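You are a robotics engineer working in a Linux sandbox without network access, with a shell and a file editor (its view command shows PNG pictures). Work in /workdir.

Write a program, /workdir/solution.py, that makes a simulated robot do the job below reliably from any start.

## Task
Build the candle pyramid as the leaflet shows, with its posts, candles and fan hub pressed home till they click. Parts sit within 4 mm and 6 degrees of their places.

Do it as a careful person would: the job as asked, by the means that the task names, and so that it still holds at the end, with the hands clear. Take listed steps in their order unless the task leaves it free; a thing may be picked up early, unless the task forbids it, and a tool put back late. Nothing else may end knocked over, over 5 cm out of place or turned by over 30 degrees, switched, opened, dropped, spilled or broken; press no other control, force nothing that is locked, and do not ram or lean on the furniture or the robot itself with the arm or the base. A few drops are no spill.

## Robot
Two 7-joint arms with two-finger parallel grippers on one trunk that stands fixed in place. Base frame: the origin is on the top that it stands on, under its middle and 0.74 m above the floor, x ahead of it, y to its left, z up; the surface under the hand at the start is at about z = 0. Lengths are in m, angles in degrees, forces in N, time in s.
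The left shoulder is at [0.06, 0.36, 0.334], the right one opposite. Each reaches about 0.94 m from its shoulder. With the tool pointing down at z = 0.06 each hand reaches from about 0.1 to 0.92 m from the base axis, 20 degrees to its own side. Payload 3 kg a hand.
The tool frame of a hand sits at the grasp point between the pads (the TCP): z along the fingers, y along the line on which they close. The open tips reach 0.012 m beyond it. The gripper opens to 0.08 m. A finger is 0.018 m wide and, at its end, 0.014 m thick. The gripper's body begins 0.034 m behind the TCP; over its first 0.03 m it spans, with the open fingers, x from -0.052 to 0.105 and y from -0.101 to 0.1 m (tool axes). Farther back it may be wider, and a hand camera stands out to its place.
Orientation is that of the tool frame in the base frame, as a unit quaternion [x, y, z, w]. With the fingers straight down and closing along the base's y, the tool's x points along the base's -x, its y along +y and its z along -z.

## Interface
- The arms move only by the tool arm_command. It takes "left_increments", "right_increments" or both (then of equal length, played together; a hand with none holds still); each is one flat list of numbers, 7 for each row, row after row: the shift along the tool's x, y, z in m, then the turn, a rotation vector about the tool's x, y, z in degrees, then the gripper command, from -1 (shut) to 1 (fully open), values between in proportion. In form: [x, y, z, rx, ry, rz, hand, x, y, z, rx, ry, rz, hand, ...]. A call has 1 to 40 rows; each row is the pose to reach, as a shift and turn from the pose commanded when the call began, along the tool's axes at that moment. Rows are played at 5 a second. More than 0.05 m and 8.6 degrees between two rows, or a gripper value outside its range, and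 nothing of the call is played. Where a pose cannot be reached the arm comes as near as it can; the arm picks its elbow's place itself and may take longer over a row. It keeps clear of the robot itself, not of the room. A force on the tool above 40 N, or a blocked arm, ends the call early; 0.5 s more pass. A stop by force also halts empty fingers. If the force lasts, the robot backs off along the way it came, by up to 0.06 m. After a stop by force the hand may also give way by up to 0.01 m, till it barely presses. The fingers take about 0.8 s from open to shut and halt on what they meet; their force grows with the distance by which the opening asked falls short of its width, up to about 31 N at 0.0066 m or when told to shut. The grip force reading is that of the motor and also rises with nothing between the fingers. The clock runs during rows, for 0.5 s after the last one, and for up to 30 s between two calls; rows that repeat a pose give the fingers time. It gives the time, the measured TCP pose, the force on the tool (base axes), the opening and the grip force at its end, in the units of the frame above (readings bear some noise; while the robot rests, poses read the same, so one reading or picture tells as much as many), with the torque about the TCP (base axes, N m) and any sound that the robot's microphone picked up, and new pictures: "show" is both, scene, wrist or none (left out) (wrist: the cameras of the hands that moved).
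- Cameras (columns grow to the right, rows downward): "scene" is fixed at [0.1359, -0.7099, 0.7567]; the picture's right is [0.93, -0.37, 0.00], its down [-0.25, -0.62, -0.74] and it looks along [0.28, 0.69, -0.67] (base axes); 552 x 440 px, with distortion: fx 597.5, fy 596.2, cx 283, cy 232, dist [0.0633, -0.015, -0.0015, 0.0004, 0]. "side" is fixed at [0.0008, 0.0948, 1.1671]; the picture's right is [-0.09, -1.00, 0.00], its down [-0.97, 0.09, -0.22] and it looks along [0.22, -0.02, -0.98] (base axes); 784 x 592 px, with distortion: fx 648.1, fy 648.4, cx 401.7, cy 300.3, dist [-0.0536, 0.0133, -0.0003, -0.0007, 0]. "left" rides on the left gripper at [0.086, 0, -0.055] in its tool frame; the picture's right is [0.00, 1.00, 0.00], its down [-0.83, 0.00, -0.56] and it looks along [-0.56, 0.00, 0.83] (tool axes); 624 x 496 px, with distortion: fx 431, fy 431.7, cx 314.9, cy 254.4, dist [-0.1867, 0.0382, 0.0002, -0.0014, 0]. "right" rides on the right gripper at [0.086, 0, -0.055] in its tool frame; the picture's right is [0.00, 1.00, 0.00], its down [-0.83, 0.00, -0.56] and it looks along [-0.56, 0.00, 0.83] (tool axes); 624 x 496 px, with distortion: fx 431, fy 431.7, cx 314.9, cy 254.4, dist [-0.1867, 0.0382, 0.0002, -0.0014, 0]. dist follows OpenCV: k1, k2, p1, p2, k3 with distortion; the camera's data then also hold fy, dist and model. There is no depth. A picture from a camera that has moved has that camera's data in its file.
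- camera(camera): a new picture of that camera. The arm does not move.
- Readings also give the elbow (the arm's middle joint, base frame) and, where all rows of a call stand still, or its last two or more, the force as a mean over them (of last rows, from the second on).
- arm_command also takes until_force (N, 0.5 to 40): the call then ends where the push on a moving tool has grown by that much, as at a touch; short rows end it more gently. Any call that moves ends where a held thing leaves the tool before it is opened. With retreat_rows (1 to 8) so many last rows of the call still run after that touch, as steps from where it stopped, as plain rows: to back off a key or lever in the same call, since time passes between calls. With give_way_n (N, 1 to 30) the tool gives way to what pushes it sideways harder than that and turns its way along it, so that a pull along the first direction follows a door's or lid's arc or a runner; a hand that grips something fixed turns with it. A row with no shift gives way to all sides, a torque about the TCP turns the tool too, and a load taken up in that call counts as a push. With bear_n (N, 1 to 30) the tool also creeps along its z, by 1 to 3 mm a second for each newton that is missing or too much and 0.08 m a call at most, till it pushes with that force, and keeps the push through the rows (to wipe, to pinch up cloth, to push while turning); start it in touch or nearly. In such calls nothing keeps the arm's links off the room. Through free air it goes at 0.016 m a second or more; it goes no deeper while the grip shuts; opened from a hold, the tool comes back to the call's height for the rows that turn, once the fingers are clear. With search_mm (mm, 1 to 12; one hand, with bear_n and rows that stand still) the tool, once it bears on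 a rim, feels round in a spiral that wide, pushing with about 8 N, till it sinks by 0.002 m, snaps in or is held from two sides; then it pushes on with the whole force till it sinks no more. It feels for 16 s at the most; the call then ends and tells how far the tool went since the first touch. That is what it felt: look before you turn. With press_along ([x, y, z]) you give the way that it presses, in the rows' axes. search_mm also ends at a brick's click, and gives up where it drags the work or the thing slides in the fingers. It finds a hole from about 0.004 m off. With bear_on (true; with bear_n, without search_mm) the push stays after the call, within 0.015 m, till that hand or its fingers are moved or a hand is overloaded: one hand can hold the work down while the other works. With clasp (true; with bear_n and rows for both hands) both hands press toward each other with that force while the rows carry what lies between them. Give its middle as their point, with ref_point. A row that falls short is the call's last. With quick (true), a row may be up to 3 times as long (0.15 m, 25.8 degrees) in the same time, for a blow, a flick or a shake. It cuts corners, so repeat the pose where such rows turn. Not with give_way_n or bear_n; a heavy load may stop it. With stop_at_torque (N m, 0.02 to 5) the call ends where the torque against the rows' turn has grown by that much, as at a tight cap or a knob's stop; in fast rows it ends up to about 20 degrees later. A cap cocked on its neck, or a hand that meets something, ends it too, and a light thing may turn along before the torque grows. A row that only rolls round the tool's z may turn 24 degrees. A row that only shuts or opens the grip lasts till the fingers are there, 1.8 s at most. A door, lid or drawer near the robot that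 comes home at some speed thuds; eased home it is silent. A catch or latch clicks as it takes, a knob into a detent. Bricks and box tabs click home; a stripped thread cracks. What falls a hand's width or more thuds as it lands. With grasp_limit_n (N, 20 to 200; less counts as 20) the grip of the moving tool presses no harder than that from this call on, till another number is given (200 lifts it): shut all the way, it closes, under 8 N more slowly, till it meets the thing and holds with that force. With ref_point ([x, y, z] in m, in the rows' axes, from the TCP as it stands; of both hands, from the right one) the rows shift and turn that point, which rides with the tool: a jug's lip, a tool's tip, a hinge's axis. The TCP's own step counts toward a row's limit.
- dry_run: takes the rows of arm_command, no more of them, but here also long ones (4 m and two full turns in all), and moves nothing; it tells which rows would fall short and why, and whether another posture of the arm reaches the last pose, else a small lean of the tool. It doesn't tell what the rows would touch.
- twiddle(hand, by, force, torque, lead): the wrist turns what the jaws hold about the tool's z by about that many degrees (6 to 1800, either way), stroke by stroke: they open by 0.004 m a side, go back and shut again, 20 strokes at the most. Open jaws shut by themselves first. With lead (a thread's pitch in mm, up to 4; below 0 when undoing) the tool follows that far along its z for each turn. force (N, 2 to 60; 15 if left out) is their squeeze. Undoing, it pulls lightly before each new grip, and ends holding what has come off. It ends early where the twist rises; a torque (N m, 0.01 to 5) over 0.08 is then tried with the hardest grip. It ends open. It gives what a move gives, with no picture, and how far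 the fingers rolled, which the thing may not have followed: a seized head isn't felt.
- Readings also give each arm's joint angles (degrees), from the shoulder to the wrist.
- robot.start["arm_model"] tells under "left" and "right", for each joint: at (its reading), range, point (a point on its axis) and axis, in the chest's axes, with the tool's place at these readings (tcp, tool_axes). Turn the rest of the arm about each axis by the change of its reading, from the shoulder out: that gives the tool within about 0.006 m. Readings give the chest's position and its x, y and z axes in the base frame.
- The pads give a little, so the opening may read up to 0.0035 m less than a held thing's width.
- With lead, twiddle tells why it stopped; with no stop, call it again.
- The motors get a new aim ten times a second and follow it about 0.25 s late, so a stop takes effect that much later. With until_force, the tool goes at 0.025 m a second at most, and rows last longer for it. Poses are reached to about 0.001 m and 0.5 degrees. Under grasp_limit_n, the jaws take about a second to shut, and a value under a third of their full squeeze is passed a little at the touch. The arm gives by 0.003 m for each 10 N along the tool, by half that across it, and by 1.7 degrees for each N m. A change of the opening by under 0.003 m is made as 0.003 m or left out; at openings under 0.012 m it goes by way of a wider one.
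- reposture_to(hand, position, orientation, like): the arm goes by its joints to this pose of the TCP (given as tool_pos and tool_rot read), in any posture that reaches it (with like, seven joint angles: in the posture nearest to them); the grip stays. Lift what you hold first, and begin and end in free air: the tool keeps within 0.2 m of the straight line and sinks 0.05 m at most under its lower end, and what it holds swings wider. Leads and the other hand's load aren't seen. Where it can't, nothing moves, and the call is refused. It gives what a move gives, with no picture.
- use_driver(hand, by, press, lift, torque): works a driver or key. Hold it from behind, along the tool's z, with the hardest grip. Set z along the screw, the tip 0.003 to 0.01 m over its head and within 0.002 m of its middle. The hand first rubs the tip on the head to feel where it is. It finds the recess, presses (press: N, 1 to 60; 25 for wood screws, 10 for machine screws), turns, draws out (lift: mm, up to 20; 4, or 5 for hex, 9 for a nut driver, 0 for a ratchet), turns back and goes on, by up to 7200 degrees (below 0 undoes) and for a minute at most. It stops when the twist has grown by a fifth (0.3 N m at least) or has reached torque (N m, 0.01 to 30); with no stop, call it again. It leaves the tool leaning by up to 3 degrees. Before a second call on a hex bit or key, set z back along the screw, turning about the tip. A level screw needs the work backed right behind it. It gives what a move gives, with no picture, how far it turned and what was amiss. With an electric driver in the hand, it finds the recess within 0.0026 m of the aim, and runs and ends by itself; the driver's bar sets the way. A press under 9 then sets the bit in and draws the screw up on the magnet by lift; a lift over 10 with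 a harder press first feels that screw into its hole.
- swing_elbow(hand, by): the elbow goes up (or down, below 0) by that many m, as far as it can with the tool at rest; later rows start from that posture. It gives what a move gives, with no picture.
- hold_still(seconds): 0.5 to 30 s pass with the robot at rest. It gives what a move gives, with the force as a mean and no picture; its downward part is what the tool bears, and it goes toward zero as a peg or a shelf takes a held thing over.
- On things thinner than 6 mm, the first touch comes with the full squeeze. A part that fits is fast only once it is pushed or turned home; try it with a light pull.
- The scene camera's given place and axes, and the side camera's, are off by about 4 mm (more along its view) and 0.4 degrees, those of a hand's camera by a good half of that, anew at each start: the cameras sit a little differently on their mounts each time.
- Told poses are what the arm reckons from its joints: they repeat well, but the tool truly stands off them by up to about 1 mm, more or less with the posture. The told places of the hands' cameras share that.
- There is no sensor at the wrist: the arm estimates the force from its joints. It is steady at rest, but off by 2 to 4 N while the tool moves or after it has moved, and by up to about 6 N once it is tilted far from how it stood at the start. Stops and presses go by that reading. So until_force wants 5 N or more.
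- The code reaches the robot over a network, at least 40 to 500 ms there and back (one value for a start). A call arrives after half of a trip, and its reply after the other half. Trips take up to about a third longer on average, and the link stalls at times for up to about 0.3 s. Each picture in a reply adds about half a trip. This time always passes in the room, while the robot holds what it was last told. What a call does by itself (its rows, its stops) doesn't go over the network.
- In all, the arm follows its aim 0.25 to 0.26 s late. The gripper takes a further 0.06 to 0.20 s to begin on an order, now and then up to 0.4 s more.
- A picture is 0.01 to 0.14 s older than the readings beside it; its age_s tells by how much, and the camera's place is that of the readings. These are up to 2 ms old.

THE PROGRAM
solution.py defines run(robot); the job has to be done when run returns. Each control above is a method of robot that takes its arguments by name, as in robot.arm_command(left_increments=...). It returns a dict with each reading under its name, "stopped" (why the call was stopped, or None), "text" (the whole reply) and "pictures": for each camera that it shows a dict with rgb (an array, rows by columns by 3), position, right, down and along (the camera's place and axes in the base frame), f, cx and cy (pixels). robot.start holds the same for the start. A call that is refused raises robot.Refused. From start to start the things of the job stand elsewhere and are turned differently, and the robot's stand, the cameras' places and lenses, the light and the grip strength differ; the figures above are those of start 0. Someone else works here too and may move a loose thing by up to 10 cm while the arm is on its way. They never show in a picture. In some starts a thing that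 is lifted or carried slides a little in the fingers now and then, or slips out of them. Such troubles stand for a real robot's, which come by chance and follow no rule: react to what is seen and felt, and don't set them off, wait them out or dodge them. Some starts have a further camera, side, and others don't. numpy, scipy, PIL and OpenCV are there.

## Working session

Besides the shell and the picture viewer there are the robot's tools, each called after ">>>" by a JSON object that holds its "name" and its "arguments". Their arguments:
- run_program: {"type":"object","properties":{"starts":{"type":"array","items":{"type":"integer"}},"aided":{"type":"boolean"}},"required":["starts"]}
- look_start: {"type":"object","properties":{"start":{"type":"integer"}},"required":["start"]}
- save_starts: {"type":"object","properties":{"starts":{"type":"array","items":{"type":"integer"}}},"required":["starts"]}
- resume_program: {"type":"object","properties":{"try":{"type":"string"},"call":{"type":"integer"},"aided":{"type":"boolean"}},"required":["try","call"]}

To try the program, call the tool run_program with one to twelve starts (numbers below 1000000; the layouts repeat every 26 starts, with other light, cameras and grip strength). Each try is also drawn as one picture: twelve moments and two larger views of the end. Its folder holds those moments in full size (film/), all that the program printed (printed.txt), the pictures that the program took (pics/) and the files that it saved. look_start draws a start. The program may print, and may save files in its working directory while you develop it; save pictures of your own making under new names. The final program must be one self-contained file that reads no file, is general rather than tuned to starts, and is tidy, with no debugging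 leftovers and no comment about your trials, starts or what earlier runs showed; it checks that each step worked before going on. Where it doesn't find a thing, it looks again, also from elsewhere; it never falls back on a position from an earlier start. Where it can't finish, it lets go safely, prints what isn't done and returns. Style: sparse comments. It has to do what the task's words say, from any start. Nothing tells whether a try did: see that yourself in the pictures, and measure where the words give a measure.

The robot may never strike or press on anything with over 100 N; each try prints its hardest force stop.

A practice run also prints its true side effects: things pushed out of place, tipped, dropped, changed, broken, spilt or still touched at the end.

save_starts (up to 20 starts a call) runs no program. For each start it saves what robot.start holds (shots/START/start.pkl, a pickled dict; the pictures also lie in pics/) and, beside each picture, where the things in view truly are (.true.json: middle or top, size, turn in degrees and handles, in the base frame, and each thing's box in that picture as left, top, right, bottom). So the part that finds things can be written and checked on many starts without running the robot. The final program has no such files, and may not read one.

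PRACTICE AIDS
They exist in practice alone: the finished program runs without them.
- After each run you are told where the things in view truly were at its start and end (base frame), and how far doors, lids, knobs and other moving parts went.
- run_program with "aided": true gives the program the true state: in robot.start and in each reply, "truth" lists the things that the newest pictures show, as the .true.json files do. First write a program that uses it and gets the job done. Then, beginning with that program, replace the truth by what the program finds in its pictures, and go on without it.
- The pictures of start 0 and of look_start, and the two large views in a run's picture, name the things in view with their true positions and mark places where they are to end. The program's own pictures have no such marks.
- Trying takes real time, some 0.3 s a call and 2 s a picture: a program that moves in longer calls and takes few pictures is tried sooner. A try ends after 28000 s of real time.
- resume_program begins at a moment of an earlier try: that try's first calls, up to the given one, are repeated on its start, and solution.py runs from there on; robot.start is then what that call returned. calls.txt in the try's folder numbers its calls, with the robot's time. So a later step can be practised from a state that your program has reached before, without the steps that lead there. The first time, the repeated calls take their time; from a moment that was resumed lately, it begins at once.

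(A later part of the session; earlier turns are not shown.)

```bash
cd /workdir && wc -l src/*.py && ls runs | tail -20
```

```text
   208 src/a_geom.py
   111 src/b_shapes.py
   257 src/c_vision.py
   120 src/d_search.py
   108 src/e_chain.py
   119 src/f_room.py
   215 src/g_arm.py
   145 src/h_survey.py
   347 src/i_plan.py
   161 src/j_see.py
   270 src/k_work.py
  2061 total
025_start134
025_start135
025_start137
025_start140
025_start142
025_start143
025_start145
025_start148
025_start151
025_start152
025_start155
026_start135
026_start155
027_start161
027_start166
027_start168
027_start169
027_start171
027_start177
027_start181
```

```bash
cd /workdir && cat src/k_work.py
```

```text
# ---------------------------------------------------------------- taking and fitting parts

def seize(arm, thing, grasp):
    """Closes the fingers on a part from just in front of it; closes them anew if the part sticks askew."""
    tool, approach = thing.pose @ grasp.offered, arm.aim
    arm.glide(tool @ shift(z=-0.035), tool, speed=0.025, until_force=10)
    if apart(arm.measured, tool)[0] > 0.003:
        arm.glide(approach)
        raise thing.missed("was not reached, as the hand met something")
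    for _ in range(3):
        if arm.grip(0) < grasp.width + 0.5 * MM and not arm.room.reply["stopped"]:
            break
        arm.grip(grasp.width + 0.005)
        arm.glide(tool, speed=0.025, until_force=10)
    if not (MM if grasp.rough else grasp.width - 0.004) < arm.grip(0) < grasp.width + 0.004:
        arm.grip(grasp.opening)
        arm.glide(approach)
        raise thing.missed("was missed by the fingers")
    arm.load, arm.hold, arm.anchor, thing.lost = thing, inv(grasp.shut), inv(grasp.shut), False


def take(thing, choice):
    arm, grasp = choice.arm, choice.grasp
    thing.tried.append(thing.pose @ grasp.offered)
    if not arm.other.load:
        arm.other.park()
    arm.grip(grasp.opening)
    arm.travel(thing.pose @ grasp.offered @ shift(z=-APPROACH), choice.joints)
    check_there(arm.room, thing, arm.snap())
    seize(arm, thing, grasp)
    arm.errand, arm.failures, top = choice, 0, arm.aim[2, 3] + LIFT
    if thing.seat:
        (wobble_out if thing.kind == "vane" else draw_out)(arm, thing)
    if arm.other.load:
        let_go(arm.other, APPROACH, 0)
    else:
        arm.rise_to(top)
    check_hold(arm, arm.snap())


def hand_over(giver):
    """Holds the load out and has the other hand take it by the pad by which it is fitted."""
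    thing, hold = giver.load, giver.hold
    giver.failures += 1
    giver.other.park()
    options = (choice for choice in takeovers(giver.other, thing, giver.errand.places)
               if hands_clear(giver.hold, giver.width, choice.grasp))
    for choice in itertools.islice(options, 6):
        if meeting := plan_meeting(giver, choice.grasp):
            pose, joints, choice.joints = meeting
            giver.travel(pose, joints)
            check_hold(giver, giver.snap())
            if has_slid(giver, hold):
                raise Setback(f"the {thing.kind} slid in the fingers")
            return take(thing, choice)
    raise Setback(f"the other hand can't take the {thing.kind} over")


def draw_out(arm, thing):
    """Draws a part straight out of its hole."""
    upright = righted(thing.pose) @ inv(arm.hold)
    thing.seat = None
    arm.glide(upright, shift(z=(PARTS[thing.kind].depth + 3) * MM) @ upright, speed=0.01)


def wobble_out(arm, vane):
    """Eases a vane out of its square hole, in which it wedges readily, and sees that the holder stays behind."""
    seat, stand, start = vane.seat, vane.seat.pose, arm.measured
    vane.seat = None
    for wobble in (3, 4, 5):
        check_hold(arm, arm.snap())
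        peg = righted(vane.pose) @ shift(z=-0.005)
        way = [turn("XY", (wobble * np.cos(k), wobble * np.sin(k) - 1)) @ shift(z=0.0003 * k) for k in range(36)]
        arm.glide(*[peg @ step @ shift(z=0.005) @ inv(arm.hold) for step in (*way, shift(z=0.02))], speed=0.03)
        carried = arm.measured @ inv(start) @ stand
        refit(arm.room, seat, [arm.snap()], leeway(2, 3, 3, 1.5), [stand, shift(z=0.01) @ stand, carried], least=0.25)
        if seat.pose[2, 3] < stand[2, 3] + 0.007:
            return
        arm.glide(start, speed=0.012, until_force=9)
        arm.room.move(seat, stand)
    let_go(arm)
    vane.seat = seat
    raise Setback(f"the vane sticks in the {seat.kind}")


def over(arm, place, height):
    """The tool pose that has the load so high over its place."""
    return shift(z=height) @ place.pose @ inv(arm.hold)


def offset_from(arm, place):
    return (arm.measured @ arm.hold - place.pose)[:3, 3]


def sight(arm, place, planned_hold):
    """Measures the load and its seat in one picture; tells whether that shows the seat well."""
    shot = arm.snap()
    check_hold(arm, shot)
    if has_slid(arm, planned_hold) or place.seat and not arm.hold_seen:
        raise Setback(f"the {arm.load.kind} slid in the fingers")
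    extent = extent_in(shot, arm.room, place.seat) if place.seat else 0
    if extent > 18:
        check_seat(arm.room, place.seat, [shot])
    return extent > 18


def likeliest_hole(touches):
    """How far a hole is off where it is seen, judged by the spots at which a part came to rest on its bevelled rim."""
    spots = np.array(list(itertools.product(np.arange(-4.5, 4.6, 0.25), repeat=2)))
    odds = (1 + dot(spots, spots) / 4) ** -2
    if touches:
        touches = np.array(touches) / MM
        gaps = norm(spots[:, None] - touches[:, :2])
        rim = touches[:, 2] - np.minimum(gaps, 2)
        odds *= ((1 - np.exp(-gaps ** 4)) / (0.7 + (rim - rim.mean(1, keepdims=True)) ** 2)).prod(1)
    return spots[odds.argmax()] * MM


def insert(arm, place, planned_hold):
    """Lowers the load into its hole, feeling for that where it isn't quite as seen."""
    kind, touches = arm.load.kind, []
    home = 0.006 if PARTS[kind].clicks else 0.0025
    for attempt in range(11):
        if not arm.glide(over(arm, place, place.depth + 0.007), speed=0.025, until_force=12):
            raise Setback(f"the {kind} met something on its way down")
        sight(arm, place, planned_hold)
        arm.clicked, aside = False, shift(*likeliest_hole(touches))
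        way = [aside @ over(arm, place, height) for height in np.linspace(place.depth + 0.005, -0.001, 4)]
        arm.glide(*way, speed=0.01, until_force=9 if attempt else 7)
        offset = offset_from(arm, place)
        if home < offset[2] < 0.008:
            arm.glide(way[-1], speed=0.006, until_force=12)
        if offset_from(arm, place)[2] < home + 0.002:
            return
        touches += [offset] * int(offset[2] < place.depth + 0.004)
        arm.rise_to(way[0][2, 3], speed=0.03)
    raise Setback(f"the {kind} did not go in")


def press_home(arm):
    for force in (18, 26, 34):
        if not arm.clicked and arm.glide(shift(z=-0.005 - 0.0005 * force) @ arm.aim, speed=0.008, until_force=force):
            arm.rise_to(arm.measured[2, 3])
    return arm.clicked


def let_go(arm, back=0.025, up=0.045):
    thing, arm.load = arm.load, None
    arm.grip(arm.width + (0.004 if thing.kind == "vane" and thing.done else 0.008))
    clear = arm.aim @ shift(z=-back)
    arm.glide(clear, shift(z=up) @ clear, speed=0.05)


def put(arm, choice):
    thing, hold, place, room = arm.load, arm.hold, choice.place, arm.room
    thing.tried.append(over(arm, place, 0))
    arm.failures += 1
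    arm.other.park()
    arm.travel(over(arm, place, hover_height(place)), choice.joints)
    if not sight(arm, place, hold) and place.seat:
        check_seat(room, place.seat, glance(arm, place.seat))
        arm.travel(over(arm, place, hover_height(place)), choice.joints)
    top = arm.aim[2, 3]
    try:
        arm.glide(over(arm, place, hover_height(place)))
        if place.seat:
            insert(arm, place, hold)
        else:
            arm.glide(over(arm, place, -0.002), speed=0.02, until_force=8)
    except Setback:
        arm.rise_to(top)
        raise
    thing.done = place.final_for(thing) and (not PARTS[thing.kind].clicks or press_home(arm))
    let_go(arm)
    if place.seat:
        thing.pose, thing.seat, shot = place.pose, place.seat, arm.snap()
        check_fitted(room, thing, [shot] + (glance(arm, place.seat) if extent_in(shot, room, place.seat) < 18 else []))


def deliver(arm):
    """Takes the load where it was meant to go; failing that, to another of its places or to a spare one."""
    thing, errand, planner = arm.load, arm.errand, Planner(arm, arm.load)
    if arm.failures >= 4 or errand.grasp.rough:
        return lay_down(arm)
    if not errand.place:
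        return hand_over(arm)
    others = final_places(arm.room, thing.kind) if errand.place.final_for(thing) else []
    goals = [errand.places, others, spare_places(arm.room, thing)][min(arm.failures, 2):]
    choice = min((planner.to_put(arm.hold, places, 2.5 * MM) for places in goals),
                 key=lambda option: max(option.cost, errand.cost + 1.5))
    return put(arm, choice) if choice.arm and arm.hold_seen else lay_down(arm)


def lay_down(arm):
    """Lowers the load onto a free spot of the table just as it is held."""
    thing, pose = arm.load, arm.aim @ arm.hold
    places = table_places(arm.room, thing, pose)
    if arm.failures > 5 and arm.failures % 2 == 0:
        places = [Place(None, shift(z=-apply(pose, thing.shape.corners)[:, 2].min()) @ pose)]
    for height in (0, 0.005, 0.015, 0.03):
        choice = Planner(arm, thing).to_put(arm.hold, [Place(None, shift(z=height) @ place.slot) for place in places])
        if choice.arm:
            put(arm, choice)
            raise thing.missed("was laid down, since it could not be fitted as it was held")
    arm.failures += 1
    raise Setback(f"there is no room to lay the {thing.kind} down")


def fetch(room, thing, places):
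    if thing.seat is None and not inspect(room, thing):
        raise thing.missed()
    choice = plan_fetch(room, thing, places)
    if not choice.arm:
        thing.tried.append(np.eye(4))
        raise Setback(f"no grasp takes the {thing.kind} to its place")
    take(thing, choice)


# ---------------------------------------------------------------- the job

PATIENCE = 40  # steps in a row without a part fitted, after which the job is given up


def still_to_do(room):
    counts = {kind: WANTED[kind] - sum(thing.done and not thing.lost for thing in room.all(kind)) for kind in PARTS}
    return [kind for kind, count in counts.items() for _ in range(count)]


def advance(room, kind):
    laden = [arm for arm in room.arms if arm.load]
    lost = [thing for thing in room.things if thing.lost and (thing.kind == kind or thing.kind not in PARTS)
            and not any(arm.load is thing for arm in laden)]
    if lost:
        find_again(room, lost[0])
    elif laden:
        deliver(laden[0])
    elif kind == "turntable" and (thing := hemmed_in(room)):
        fetch(room, thing, [])
    else:
        fetch(room, *next_pair(room, kind))
    if not still_to_do(room):
        review(room)


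def build(room):
    steps, fewest = 0, np.inf
    while (todo := still_to_do(room)) and steps < PATIENCE and all(thing.searches < 3 for thing in room.things):
        steps, fewest = (steps + 1) * (len(todo) >= fewest), min(fewest, len(todo))
        attempt(advance, room, todo[0])


def attempt(step, *arguments):
    try:
        step(*arguments)
    except Setback as setback:
        print(f"Setback: {setback}.")
        return False
    return True


def run(robot):
    room = Room(robot)
    if attempt(survey, room):
        build(room)
    for arm in room.arms * 4:
        attempt(lay_down if arm.load else Arm.park, arm)
    todo = still_to_do(room)
    print(f"Not fitted: {', '.join(todo)}." if todo else "The pyramid is built.")
```

```bash
cd /workdir && cat src/i_plan.py
```

```text
# ---------------------------------------------------------------- choosing grasps and places

@dataclass
class Pad:
    """A spot of a part that the fingers can close on, in millimetres."""
    point: tuple
    width: float
    slack: float = 8  # how far short of the spot they may stay
    azimuths: range = range(0, 360, 30)


@dataclass
class Part:
    """How a kind of part is held and where it goes."""
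    pad: Pad
    other_pad: Pad  # by which it is held out to the other hand
    seat: str
    slots: list
    period: int  # the turn after which it fits its place again
    depth: float  # how many millimetres it goes in
    clicks: bool = False


# in the leaflet's order
PARTS = {
    "turntable": Part(Pad((0, 0, 183), 5.8), Pad((0, 0, 102), 13), "base", [shift(z=4 * MM)], 30, 18),
    "post": Part(Pad((0, 0, 131), 15), Pad((0, 0, 62), 13), "base",
                 [shift(*hole * MM, 10 * MM) for hole in POST_HOLES], 30, 12, True),
    "bridge": Part(Pad((0, 0, 19.5), 33, 5, range(15, 360, 30)), Pad((0, 42, 4), 21, 5, range(90, 360, 180)), "base",
                   [shift(z=147 * MM)], 120, 57),
    "candle": Part(Pad((0, 0, 58), 14), Pad((0, 0, 18), 14), "base",
                   [shift(*hole * MM, 10 * MM) for hole in CANDLE_HOLES], 15, 12, True),
    "hub": Part(Pad((0, 0, 28.5), 14), Pad((0, 0, 4), 62, 14, range(30, 360, 60)), "turntable",
                [shift(z=185.5 * MM)], 30, 15, True),
    "vane": Part(Pad((7.2, 0, 14), 12, 4, range(0, 360, 180)), Pad((0, 0, -10.5), 5.8, 4, range(0, 360, 90)), "hub",
                 HUB_SLOTS, 360, 11.5),
}
APPROACH, LIFT = 0.06, 0.05
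DETOUR = 3.0  # the cost of taking a part a second time


@dataclass
class Place:
    seat: Thing
    slot: np.ndarray
    depth: float = 0.0

    @property
    def pose(self):
        return self.seat.pose @ self.slot if self.seat else self.slot

    def final_for(self, thing):
        return self.seat is not None and self.seat.kind == PARTS[thing.kind].seat


@dataclass
class Grasp:
    """The tool's pose in a thing's frame as the fingers come round it, and once they have squared it."""
    cost: float
    offered: np.ndarray
    shut: np.ndarray
    width: float
    opening: float
    rough: bool = False


@dataclass
class Choice:
    cost: float = np.inf
    joints: np.ndarray = None
    arm: Arm = None
    grasp: Grasp = None
    place: Place = None
    places: list = ()


def free_places(room, kind, seat, slots):
    part, taken = PARTS[kind], [thing.pose for thing in room.all(kind) if thing.seat is seat]
    return [Place(seat, slot @ turn("z", yaw), part.depth * MM) for slot in slots
            if all(apart(seat.pose @ slot, pose)[0] > 0.012 for pose in taken) for yaw in range(0, 360, part.period)]


def final_places(room, kind):
    return free_places(room, kind, room.the(PARTS[kind].seat), PARTS[kind].slots)


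def spare_places(room, thing):
    """Places where a part can wait to be taken in a better way: its holes in the rack, or free spots on the table."""
    store, slots = STORES.get(thing.kind, (None, []))
    if store == "rack" and room.the(store):
        return free_places(room, thing.kind, room.the(store), slots)
    return table_places(room, thing, resting("vane", 10.8, -18) if thing.kind == "vane" else RESTS[thing.kind][0][0])


def table_places(room, thing, lie):
    others = np.vstack([room.fence] + [other.skin for other in room.things if other is not thing])
    clearance = np.minimum(cKDTree(others[:, :2]).query(room.bare[:, :2])[0], 0.12)
    shoulder = next((arm for arm in room.arms if arm.load), nearest_arms(room, thing.middle)[0]).chain.points[1]
    merit = 10 * (clearance + np.minimum(norm(room.bare - room.the("base").middle), 0.3))
    merit -= 3 * np.abs(norm((room.bare - shoulder)[:, :2]) - 0.42) + 0.3 * norm(room.bare - thing.middle)
    spots = []
    for spot in room.bare[np.argsort(-merit)]:
        if len(spots) < 3 and all(norm(spot - other) > 0.1 for other in spots):
            spots.append(spot)
    lie = shift(*-apply(lie, thing.shape.middle)[:2], MM - apply(lie, thing.shape.corners)[:, 2].min()) @ lie
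    return [Place(None, shift(*spot) @ turn("z", yaw) @ lie) for spot in spots for yaw in range(0, 360, 30)]


def hover_height(place):
    """How far over its place a part is clear of the pyramid, wherever that may have been pushed."""
    return max(place.depth + 0.06, 0.235 - place.pose[2, 3]) if place.seat else 0.06


def skews(thing, pad):
    """Turns that the closing fingers take out of a vane, so that the hand needn't follow them: cost, turn, width."""
    if pad is not PARTS["vane"].pad or thing.seat or thing.pose[2, 3] > LIFT:
        return [(0, np.eye(4), 0)]
    aslant = np.clip(np.degrees(np.arctan2(thing.pose[2, 1], thing.pose[2, 2])), -32, 32)
    block = shift(4 * MM, 0, 10 * MM)
    return [(2 * abs(share - 0.75) + abs(yaw) / 12, block @ turn("XZ", (-share * aslant, yaw)) @ inv(block),
             0.2 * abs(share * aslant) + 0.4 * abs(yaw))
            for share in ((0.75, 1, 0.4, 0) if abs(aslant) > 8 else (0.75,)) for yaw in (0, 14, -14, 28, -28)]


def grasps(thing, pad):
    """All ways to take a thing by one of its pads, the surest first."""
    part, found, skewed = PARTS[thing.kind], [], skews(thing, pad)
    downhill = bearing(thing.pose[2]) if tilt_of(thing.pose) > 8 and pad.azimuths == Pad.azimuths else 0
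    for azimuth, pitch, shallow in itertools.product(pad.azimuths, range(-165, 181, 15), range(4)):
        aligned = shift(*np.array(pad.point) * MM) @ turn("ZY", (azimuth + downhill, 180 + pitch))
        shut = aligned @ shift(z=-(3 + shallow / 3 * pad.slack) * MM)
        slant = 180 - tilt_of(thing.pose @ shut)
        cost = 0.8 * (pitch != 0) + abs(pitch) / 30 + 0.3 * (thing.kind == "vane" and azimuth == 0)
        cost = 0.8 * shallow + (cost if pad is part.pad else slant / 60)
        if slant < 73 and box_gaps(apply(inv(shut), thing.shape.skin), (pad.width + 4) * MM).min() > 0:
            found += [Grasp(cost + extra + (margin < 12), skew @ shut, shut, pad.width * MM,
                            (pad.width + margin + wider) * MM) for margin in (12, 6) for extra, skew, wider in skewed]
    return sorted(found, key=lambda grasp: grasp.cost)


def pinches(thing):
    """Rough grasps anywhere on a part, good enough to lift it out of a tight spot; the surest first."""
    rng, skin, found = np.random.default_rng(len(thing.tried)), thing.skin, []
    for point, angles in zip(rng.choice(skin, 9000), rng.uniform((0, -35, 120), (360, 35, 240), (9000, 3))):
        tool = shift(*point) @ turn("ZXY", angles) @ shift(z=rng.uniform(-0.008, 0))
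        x, y, z = apply(inv(tool), skin).T
        gripped = (np.abs(x) < 0.009) & (z < 0.0115)
        upper, front, back = (y[gripped & half] for half in (z < 0.009, x > 0, x < 0))
        if len(front) and len(back) and np.ptp(y[gripped]) < min(np.ptp(upper) + MM, 0.068):
            width, askew = np.ptp(y[gripped]), abs(front.max() - back.max()) + abs(front.min() - back.min())
            tool = inv(thing.pose) @ tool @ shift(y=y[gripped].min() + width / 2)
            cost = askew / 0.004 + norm(tool[:3, 3] - thing.shape.middle) / 0.025 + abs(angles[1]) / 30
            if askew < 0.022 and box_gaps(apply(inv(tool), thing.shape.skin), width + 0.008).min() > 0:
                found.append(Grasp(cost, tool, tool, width, width + 0.008, rough=True))
    return sorted(found, key=lambda grasp: grasp.cost)


def handicap(kind, hold):
    """How ill a hold suits fitting: by the very fingertips, far aslant, seen end on, or with its foot out of view."""
    _, down, along = (inv(MOUNT) @ hold)[:3, 3]
    pad = np.array(PARTS[kind].pad.point) * MM
    x, _, z = apply(hold, pad) / MM
    end_on = max(unit(apply(inv(hold), MOUNT[:3, 3]) - pad)[2], 0) ** 10
    slender = kind in ("post", "candle") or kind == "vane" and hold[1, 1] > 0
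    shallow, aslant = np.hypot(x, max(z - 3, 0)) / PARTS[kind].pad.slack, (180 - tilt_of(hold)) / 50
    return 2 * shallow ** 3 + aslant ** 4 + 4 * end_on * slender + 3 * (abs(down) > 0.6 * along)


class Planner:
    """Weighs the ways in which one arm can take a thing and put it somewhere."""

    def __init__(self, arm, thing):
        self.arm, self.thing, self.known = arm, thing, {}
        self.width = arm.width if arm.load else (PARTS[thing.kind].pad.width - 1) * MM
        self.round_thing = Obstacles(arm, [thing], PARKED)
        threaded = arm.room.all("turntable") if thing.kind == "bridge" else []
        self.round_place = Obstacles(arm, [thing, *threaded], PARKED)

    def effort(self, obstacles, poses, opening, slack=0.0, wary=1.0):
        """How awkward and how tight a way through the poses is, and the posture to begin it in."""
        fingers = body = np.inf
        for pose in poses[::-1]:
            fingers, body = np.minimum((fingers, body), obstacles.hand_gaps(pose, opening))
            if fingers < 0.3 * MM - slack or body < 3 * MM - slack:
                return np.inf, None
        postures = self.arm.chain.postures(np.array([*poses[:2], poses[-1]]), 8)
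        costs = self.arm.chain.strain(postures).max(0)
        usable = np.argsort(costs)[:12]
        links = obstacles.link_gaps(np.nan_to_num(postures[:, usable]).reshape(-1, 7)).reshape(3, -1).min(0)
        costs = costs[usable] + np.where(links < 0.004, np.inf, 2 * np.maximum(0, 1 - links / 0.03) ** 2)
        tight = 2 * max(0, 1 - body / 0.015) ** 2 + wary * max(0, 1 - fingers / 0.0035) ** 2
        repeats = sum(np.less(apart(poses[-1], tried), (0.02, 16)).all() for tried in self.thing.tried)
        return costs.min() + tight + 0.7 * repeats ** 2, postures[0, usable[costs.argmin()]]

    def to_take(self, grasp):
        tool = self.thing.pose @ grasp.offered
        poses = [tool @ shift(z=-APPROACH), shift(z=LIFT) @ tool, tool @ shift(z=-APPROACH / 2), tool]
        return self.effort(self.round_thing, poses, grasp.opening, wary=6)

    def to_put(self, hold, places, slack=0.0):
        best, tool_in_thing, awkward = Choice(), inv(hold), handicap(self.thing.kind, hold)
        for place in places:
            tool, height = place.pose @ tool_in_thing, hover_height(place)
            key = (tool.round(4) + 0.0).tobytes()
                poses = [shift(z=height * share) @ tool for share in (1, 0.6, 0.35, 0.15)] + [tool @ shift(z=-0.025), tool]
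                self.known[key] = self.effort(self.round_place, poses, self.width, slack)
            cost, joints = self.known[key]
            if cost + awkward * bool(place.seat) < best.cost:
                best = Choice(cost + awkward * bool(place.seat), joints, self.arm, None, place)
        return best


def plan_moves(room, thing, goals, limit):
    """For each list of places, the arm and the grasp that get a thing there most easily, at a cost under the limit."""
    planners, best = [Planner(arm, thing) for arm in nearest_arms(room, thing.middle)], [Choice(limit)] * len(goals)
    for grasp, planner in itertools.product(grasps(thing, PARTS[thing.kind].pad), planners):
        if all(grasp.cost + 0.3 > choice.cost or not places for choice, places in zip(best, goals)):
            break
        taking, joints = planner.to_take(grasp)
        for k, places in enumerate(goals):
            if grasp.cost + taking + 0.1 < best[k].cost:
                putting = planner.to_put(inv(grasp.shut), places)
                choice = Choice(grasp.cost + taking + putting.cost, joints, planner.arm, grasp, putting.place, places)
                best[k] = choice if choice.cost < best[k].cost else best[k]
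    return best


def plan_move(room, thing, places, limit=30.0):
    return plan_moves(room, thing, [places], limit)[0]


def takeovers(arm, thing, places):
    """The ways in which an arm could take a part out of the other hand and put it down, the easiest first."""
    planner, spare, found = Planner(arm, thing), spare_places(arm.room, thing), []
    for grasp in grasps(Thing(thing.kind, shift(z=1)), PARTS[thing.kind].pad):
        if grasp.cost < 2.2:
            for extra, goal in ((0, places), (2 * DETOUR, spare[::3])):
                putting = planner.to_put(inv(grasp.shut), goal)
                found.append(Choice(extra + grasp.cost + putting.cost, None, arm, grasp, putting.place, goal))
    return sorted((choice for choice in found if choice.place), key=lambda choice: choice.cost)


def hands_clear(hold, width, grasp):
    """Whether a hand can make a grasp, and see what it grasps, while the other one has that hold on the part."""
    other = inv(hold @ grasp.offered)
    palm = np.c_[apply(other, PALM[:, :3]), PALM[:, 3]]
    between = norm(palm[:, None, :3] - PALM[:, :3]) - palm[:, 3:] - PALM[:, 3]
    fingers = apply(other, np.vstack([fingers_shape(round(width / MM) + wider).skin for wider in (0, 8)]))
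    hidden = shaded(palm, MOUNT[:3, 3] - UP * APPROACH, np.zeros((1, 3)))[0]
    return between.min() > BERTH + 0.008 and box_gaps(fingers, grasp.opening).min() > 0.004 and not hidden


def plan_relay(room, thing, places, limit):
    """The way to take a part by its other pad so that the other hand can take it over, at a cost under the limit."""
    best = Choice(limit)
    for arm in room.arms if limit > 1 else []:
        planner, seconds = Planner(arm, thing), takeovers(arm.other, thing, places)
        for grasp in grasps(thing, PARTS[thing.kind].other_pad):
            if seconds and grasp.cost + seconds[0].cost < best.cost:
                taking, joints = planner.to_take(grasp)
                for second in seconds:
                    cost = grasp.cost + taking + second.cost
                    if cost < best.cost and hands_clear(inv(grasp.shut), grasp.width, second.grasp):
                        best = Choice(cost, joints, arm, grasp, None, places)
    return best


def plan_meeting(giver, grasp):
    """Where one hand holds its load out for the other's grasp: its pose, its posture and the other's; or None."""
    thing, taker, own = giver.load, giver.other, inv(giver.hold)
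    facing = Rotation.align_vectors([(0, -giver.side, 0)], [own[:3, 2] - grasp.shut[:3, 2]])[0].as_matrix()
    turns = np.array([turn("ZY", angles) for angles in itertools.product((-30, 0, 30), range(0, 360, 20))])
    spots = np.array([shift(*spot) for spot in itertools.product((0.35, 0.48, 0.6), (-0.2, 0, 0.2), (0.2, 0.3, 0.42))])
    poses = (spots[:, None] @ turns).reshape(-1, 4, 4) @ rigid(facing) @ shift(*-grasp.shut[:3, 3])
    costs = 3 * poses[:, 2, 3] + (norm(poses[:, :2, 3] - giver.room.the("base").middle[:2]) < 0.2)
    for arm, tool in ((giver, own), (taker, grasp.shut)):
        costs += arm.chain.strain(arm.chain.postures(poses @ tool, 12)).min(1)
    planners = Planner(giver, thing), Planner(taker, thing)
    for pose in poses[np.argsort(costs)[:np.isfinite(costs).sum()]]:
        given, taken = ([pose @ tool @ shift(z=-back) for back in (0, APPROACH)] for tool in (own, grasp.shut))
        giving, joints = planners[0].effort(planners[0].round_thing, given, WIDE)
        if giving < 2.5 and planners[0].round_thing.load_gap(thing.shape, pose) > 0.03:
            taking, other_joints = planners[1].effort(Obstacles(taker, [thing], joints), taken[::-1], grasp.opening, 0.004)
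            if taking < 5:
                return given[0], joints, other_joints
    return None


def plan_rescue(room, thing):
    """The surest way to get hold of a part at all."""
    best = Choice()
    for grasp, planner in itertools.product(pinches(thing), [Planner(arm, thing) for arm in room.arms]):
        if grasp.cost < best.cost:
            taking, joints = planner.to_take(grasp)
            best = Choice(grasp.cost + taking, joints, planner.arm, grasp) if grasp.cost + taking < best.cost else best
    return best


def plan_fetch(room, thing, places):
    """The way to take a part to its places or, where that is much easier, to a spare place or to the other hand."""
    best, before = plan_move(room, thing, places), thing.pose
    cost = best.cost
    first = plan_move(room, thing, spare_places(room, thing), cost - DETOUR)
    if first.arm:
        thing.pose = first.place.pose
        second = plan_move(room, thing, places, min(cost - DETOUR - first.cost, 8 if places else 0))
        thing.pose = before
        if second.arm or not best.arm:
            best, cost = first, first.cost + DETOUR + second.cost
    relay = plan_relay(room, thing, places, cost - 2 * DETOUR)
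    return relay if relay.arm else best if best.arm else plan_rescue(room, thing)


def next_pair(room, kind):
    """The part to fit next and its places, chosen so that the other parts and holes pair up well too."""
    things, part = [thing for thing in room.all(kind) if not thing.done], PARTS[kind]
    holes = [places for slot in part.slots if (places := free_places(room, kind, room.the(part.seat), [slot]))]
    holes += [[Place(thing.seat, slot, part.depth * MM)] for thing in things for slot in part.slots
              if thing.seat and thing.seat.kind == part.seat and apart(thing.seat.pose @ slot, thing.pose)[0] < 0.012]
    costs = np.array([[choice.cost + len(thing.tried) for choice in plan_moves(room, thing, holes, 6)]
                      for thing in things])
    fallen = np.array([[thing.seat is None and 0 < len(thing.tried) < 4] for thing in things])
    row, column = min(zip(*linear_sum_assignment(costs ** 2)), key=(costs - 20 * fallen).__getitem__)
    return things[row], holes[column]


def hemmed_in(room):
    """A loose part that would be hard to take once the pyramid stands, or None."""
    base, fence = room.the("base"), room.fence
    seats = {"base": base.pose, "turntable": base.pose, "hub": base.pose @ shift(z=HUB_HEIGHT)}
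    pyramid = np.vstack([apply(seats[part.seat] @ turn("z", yaw) @ slot, SHAPES[kind].skin[::4])
                         for kind, part in PARTS.items() for slot in part.slots for yaw in (0, 30 * (kind == "vane"))])
    for thing in room.all("hub", "vane"):
        if not (thing.seat or thing.lost or len(thing.tried) > 1) and norm(thing.middle - base.middle) < 0.3:
            room.fence = np.r_[fence, pyramid]
            later = plan_move(room, thing, spare_places(room, thing), 4)
            room.fence = fence
            if not later.arm:
                return thing
    return None


def nearest_arms(room, point):
    return sorted(room.arms, key=lambda arm: norm(arm.chain.points[1] - point))
```

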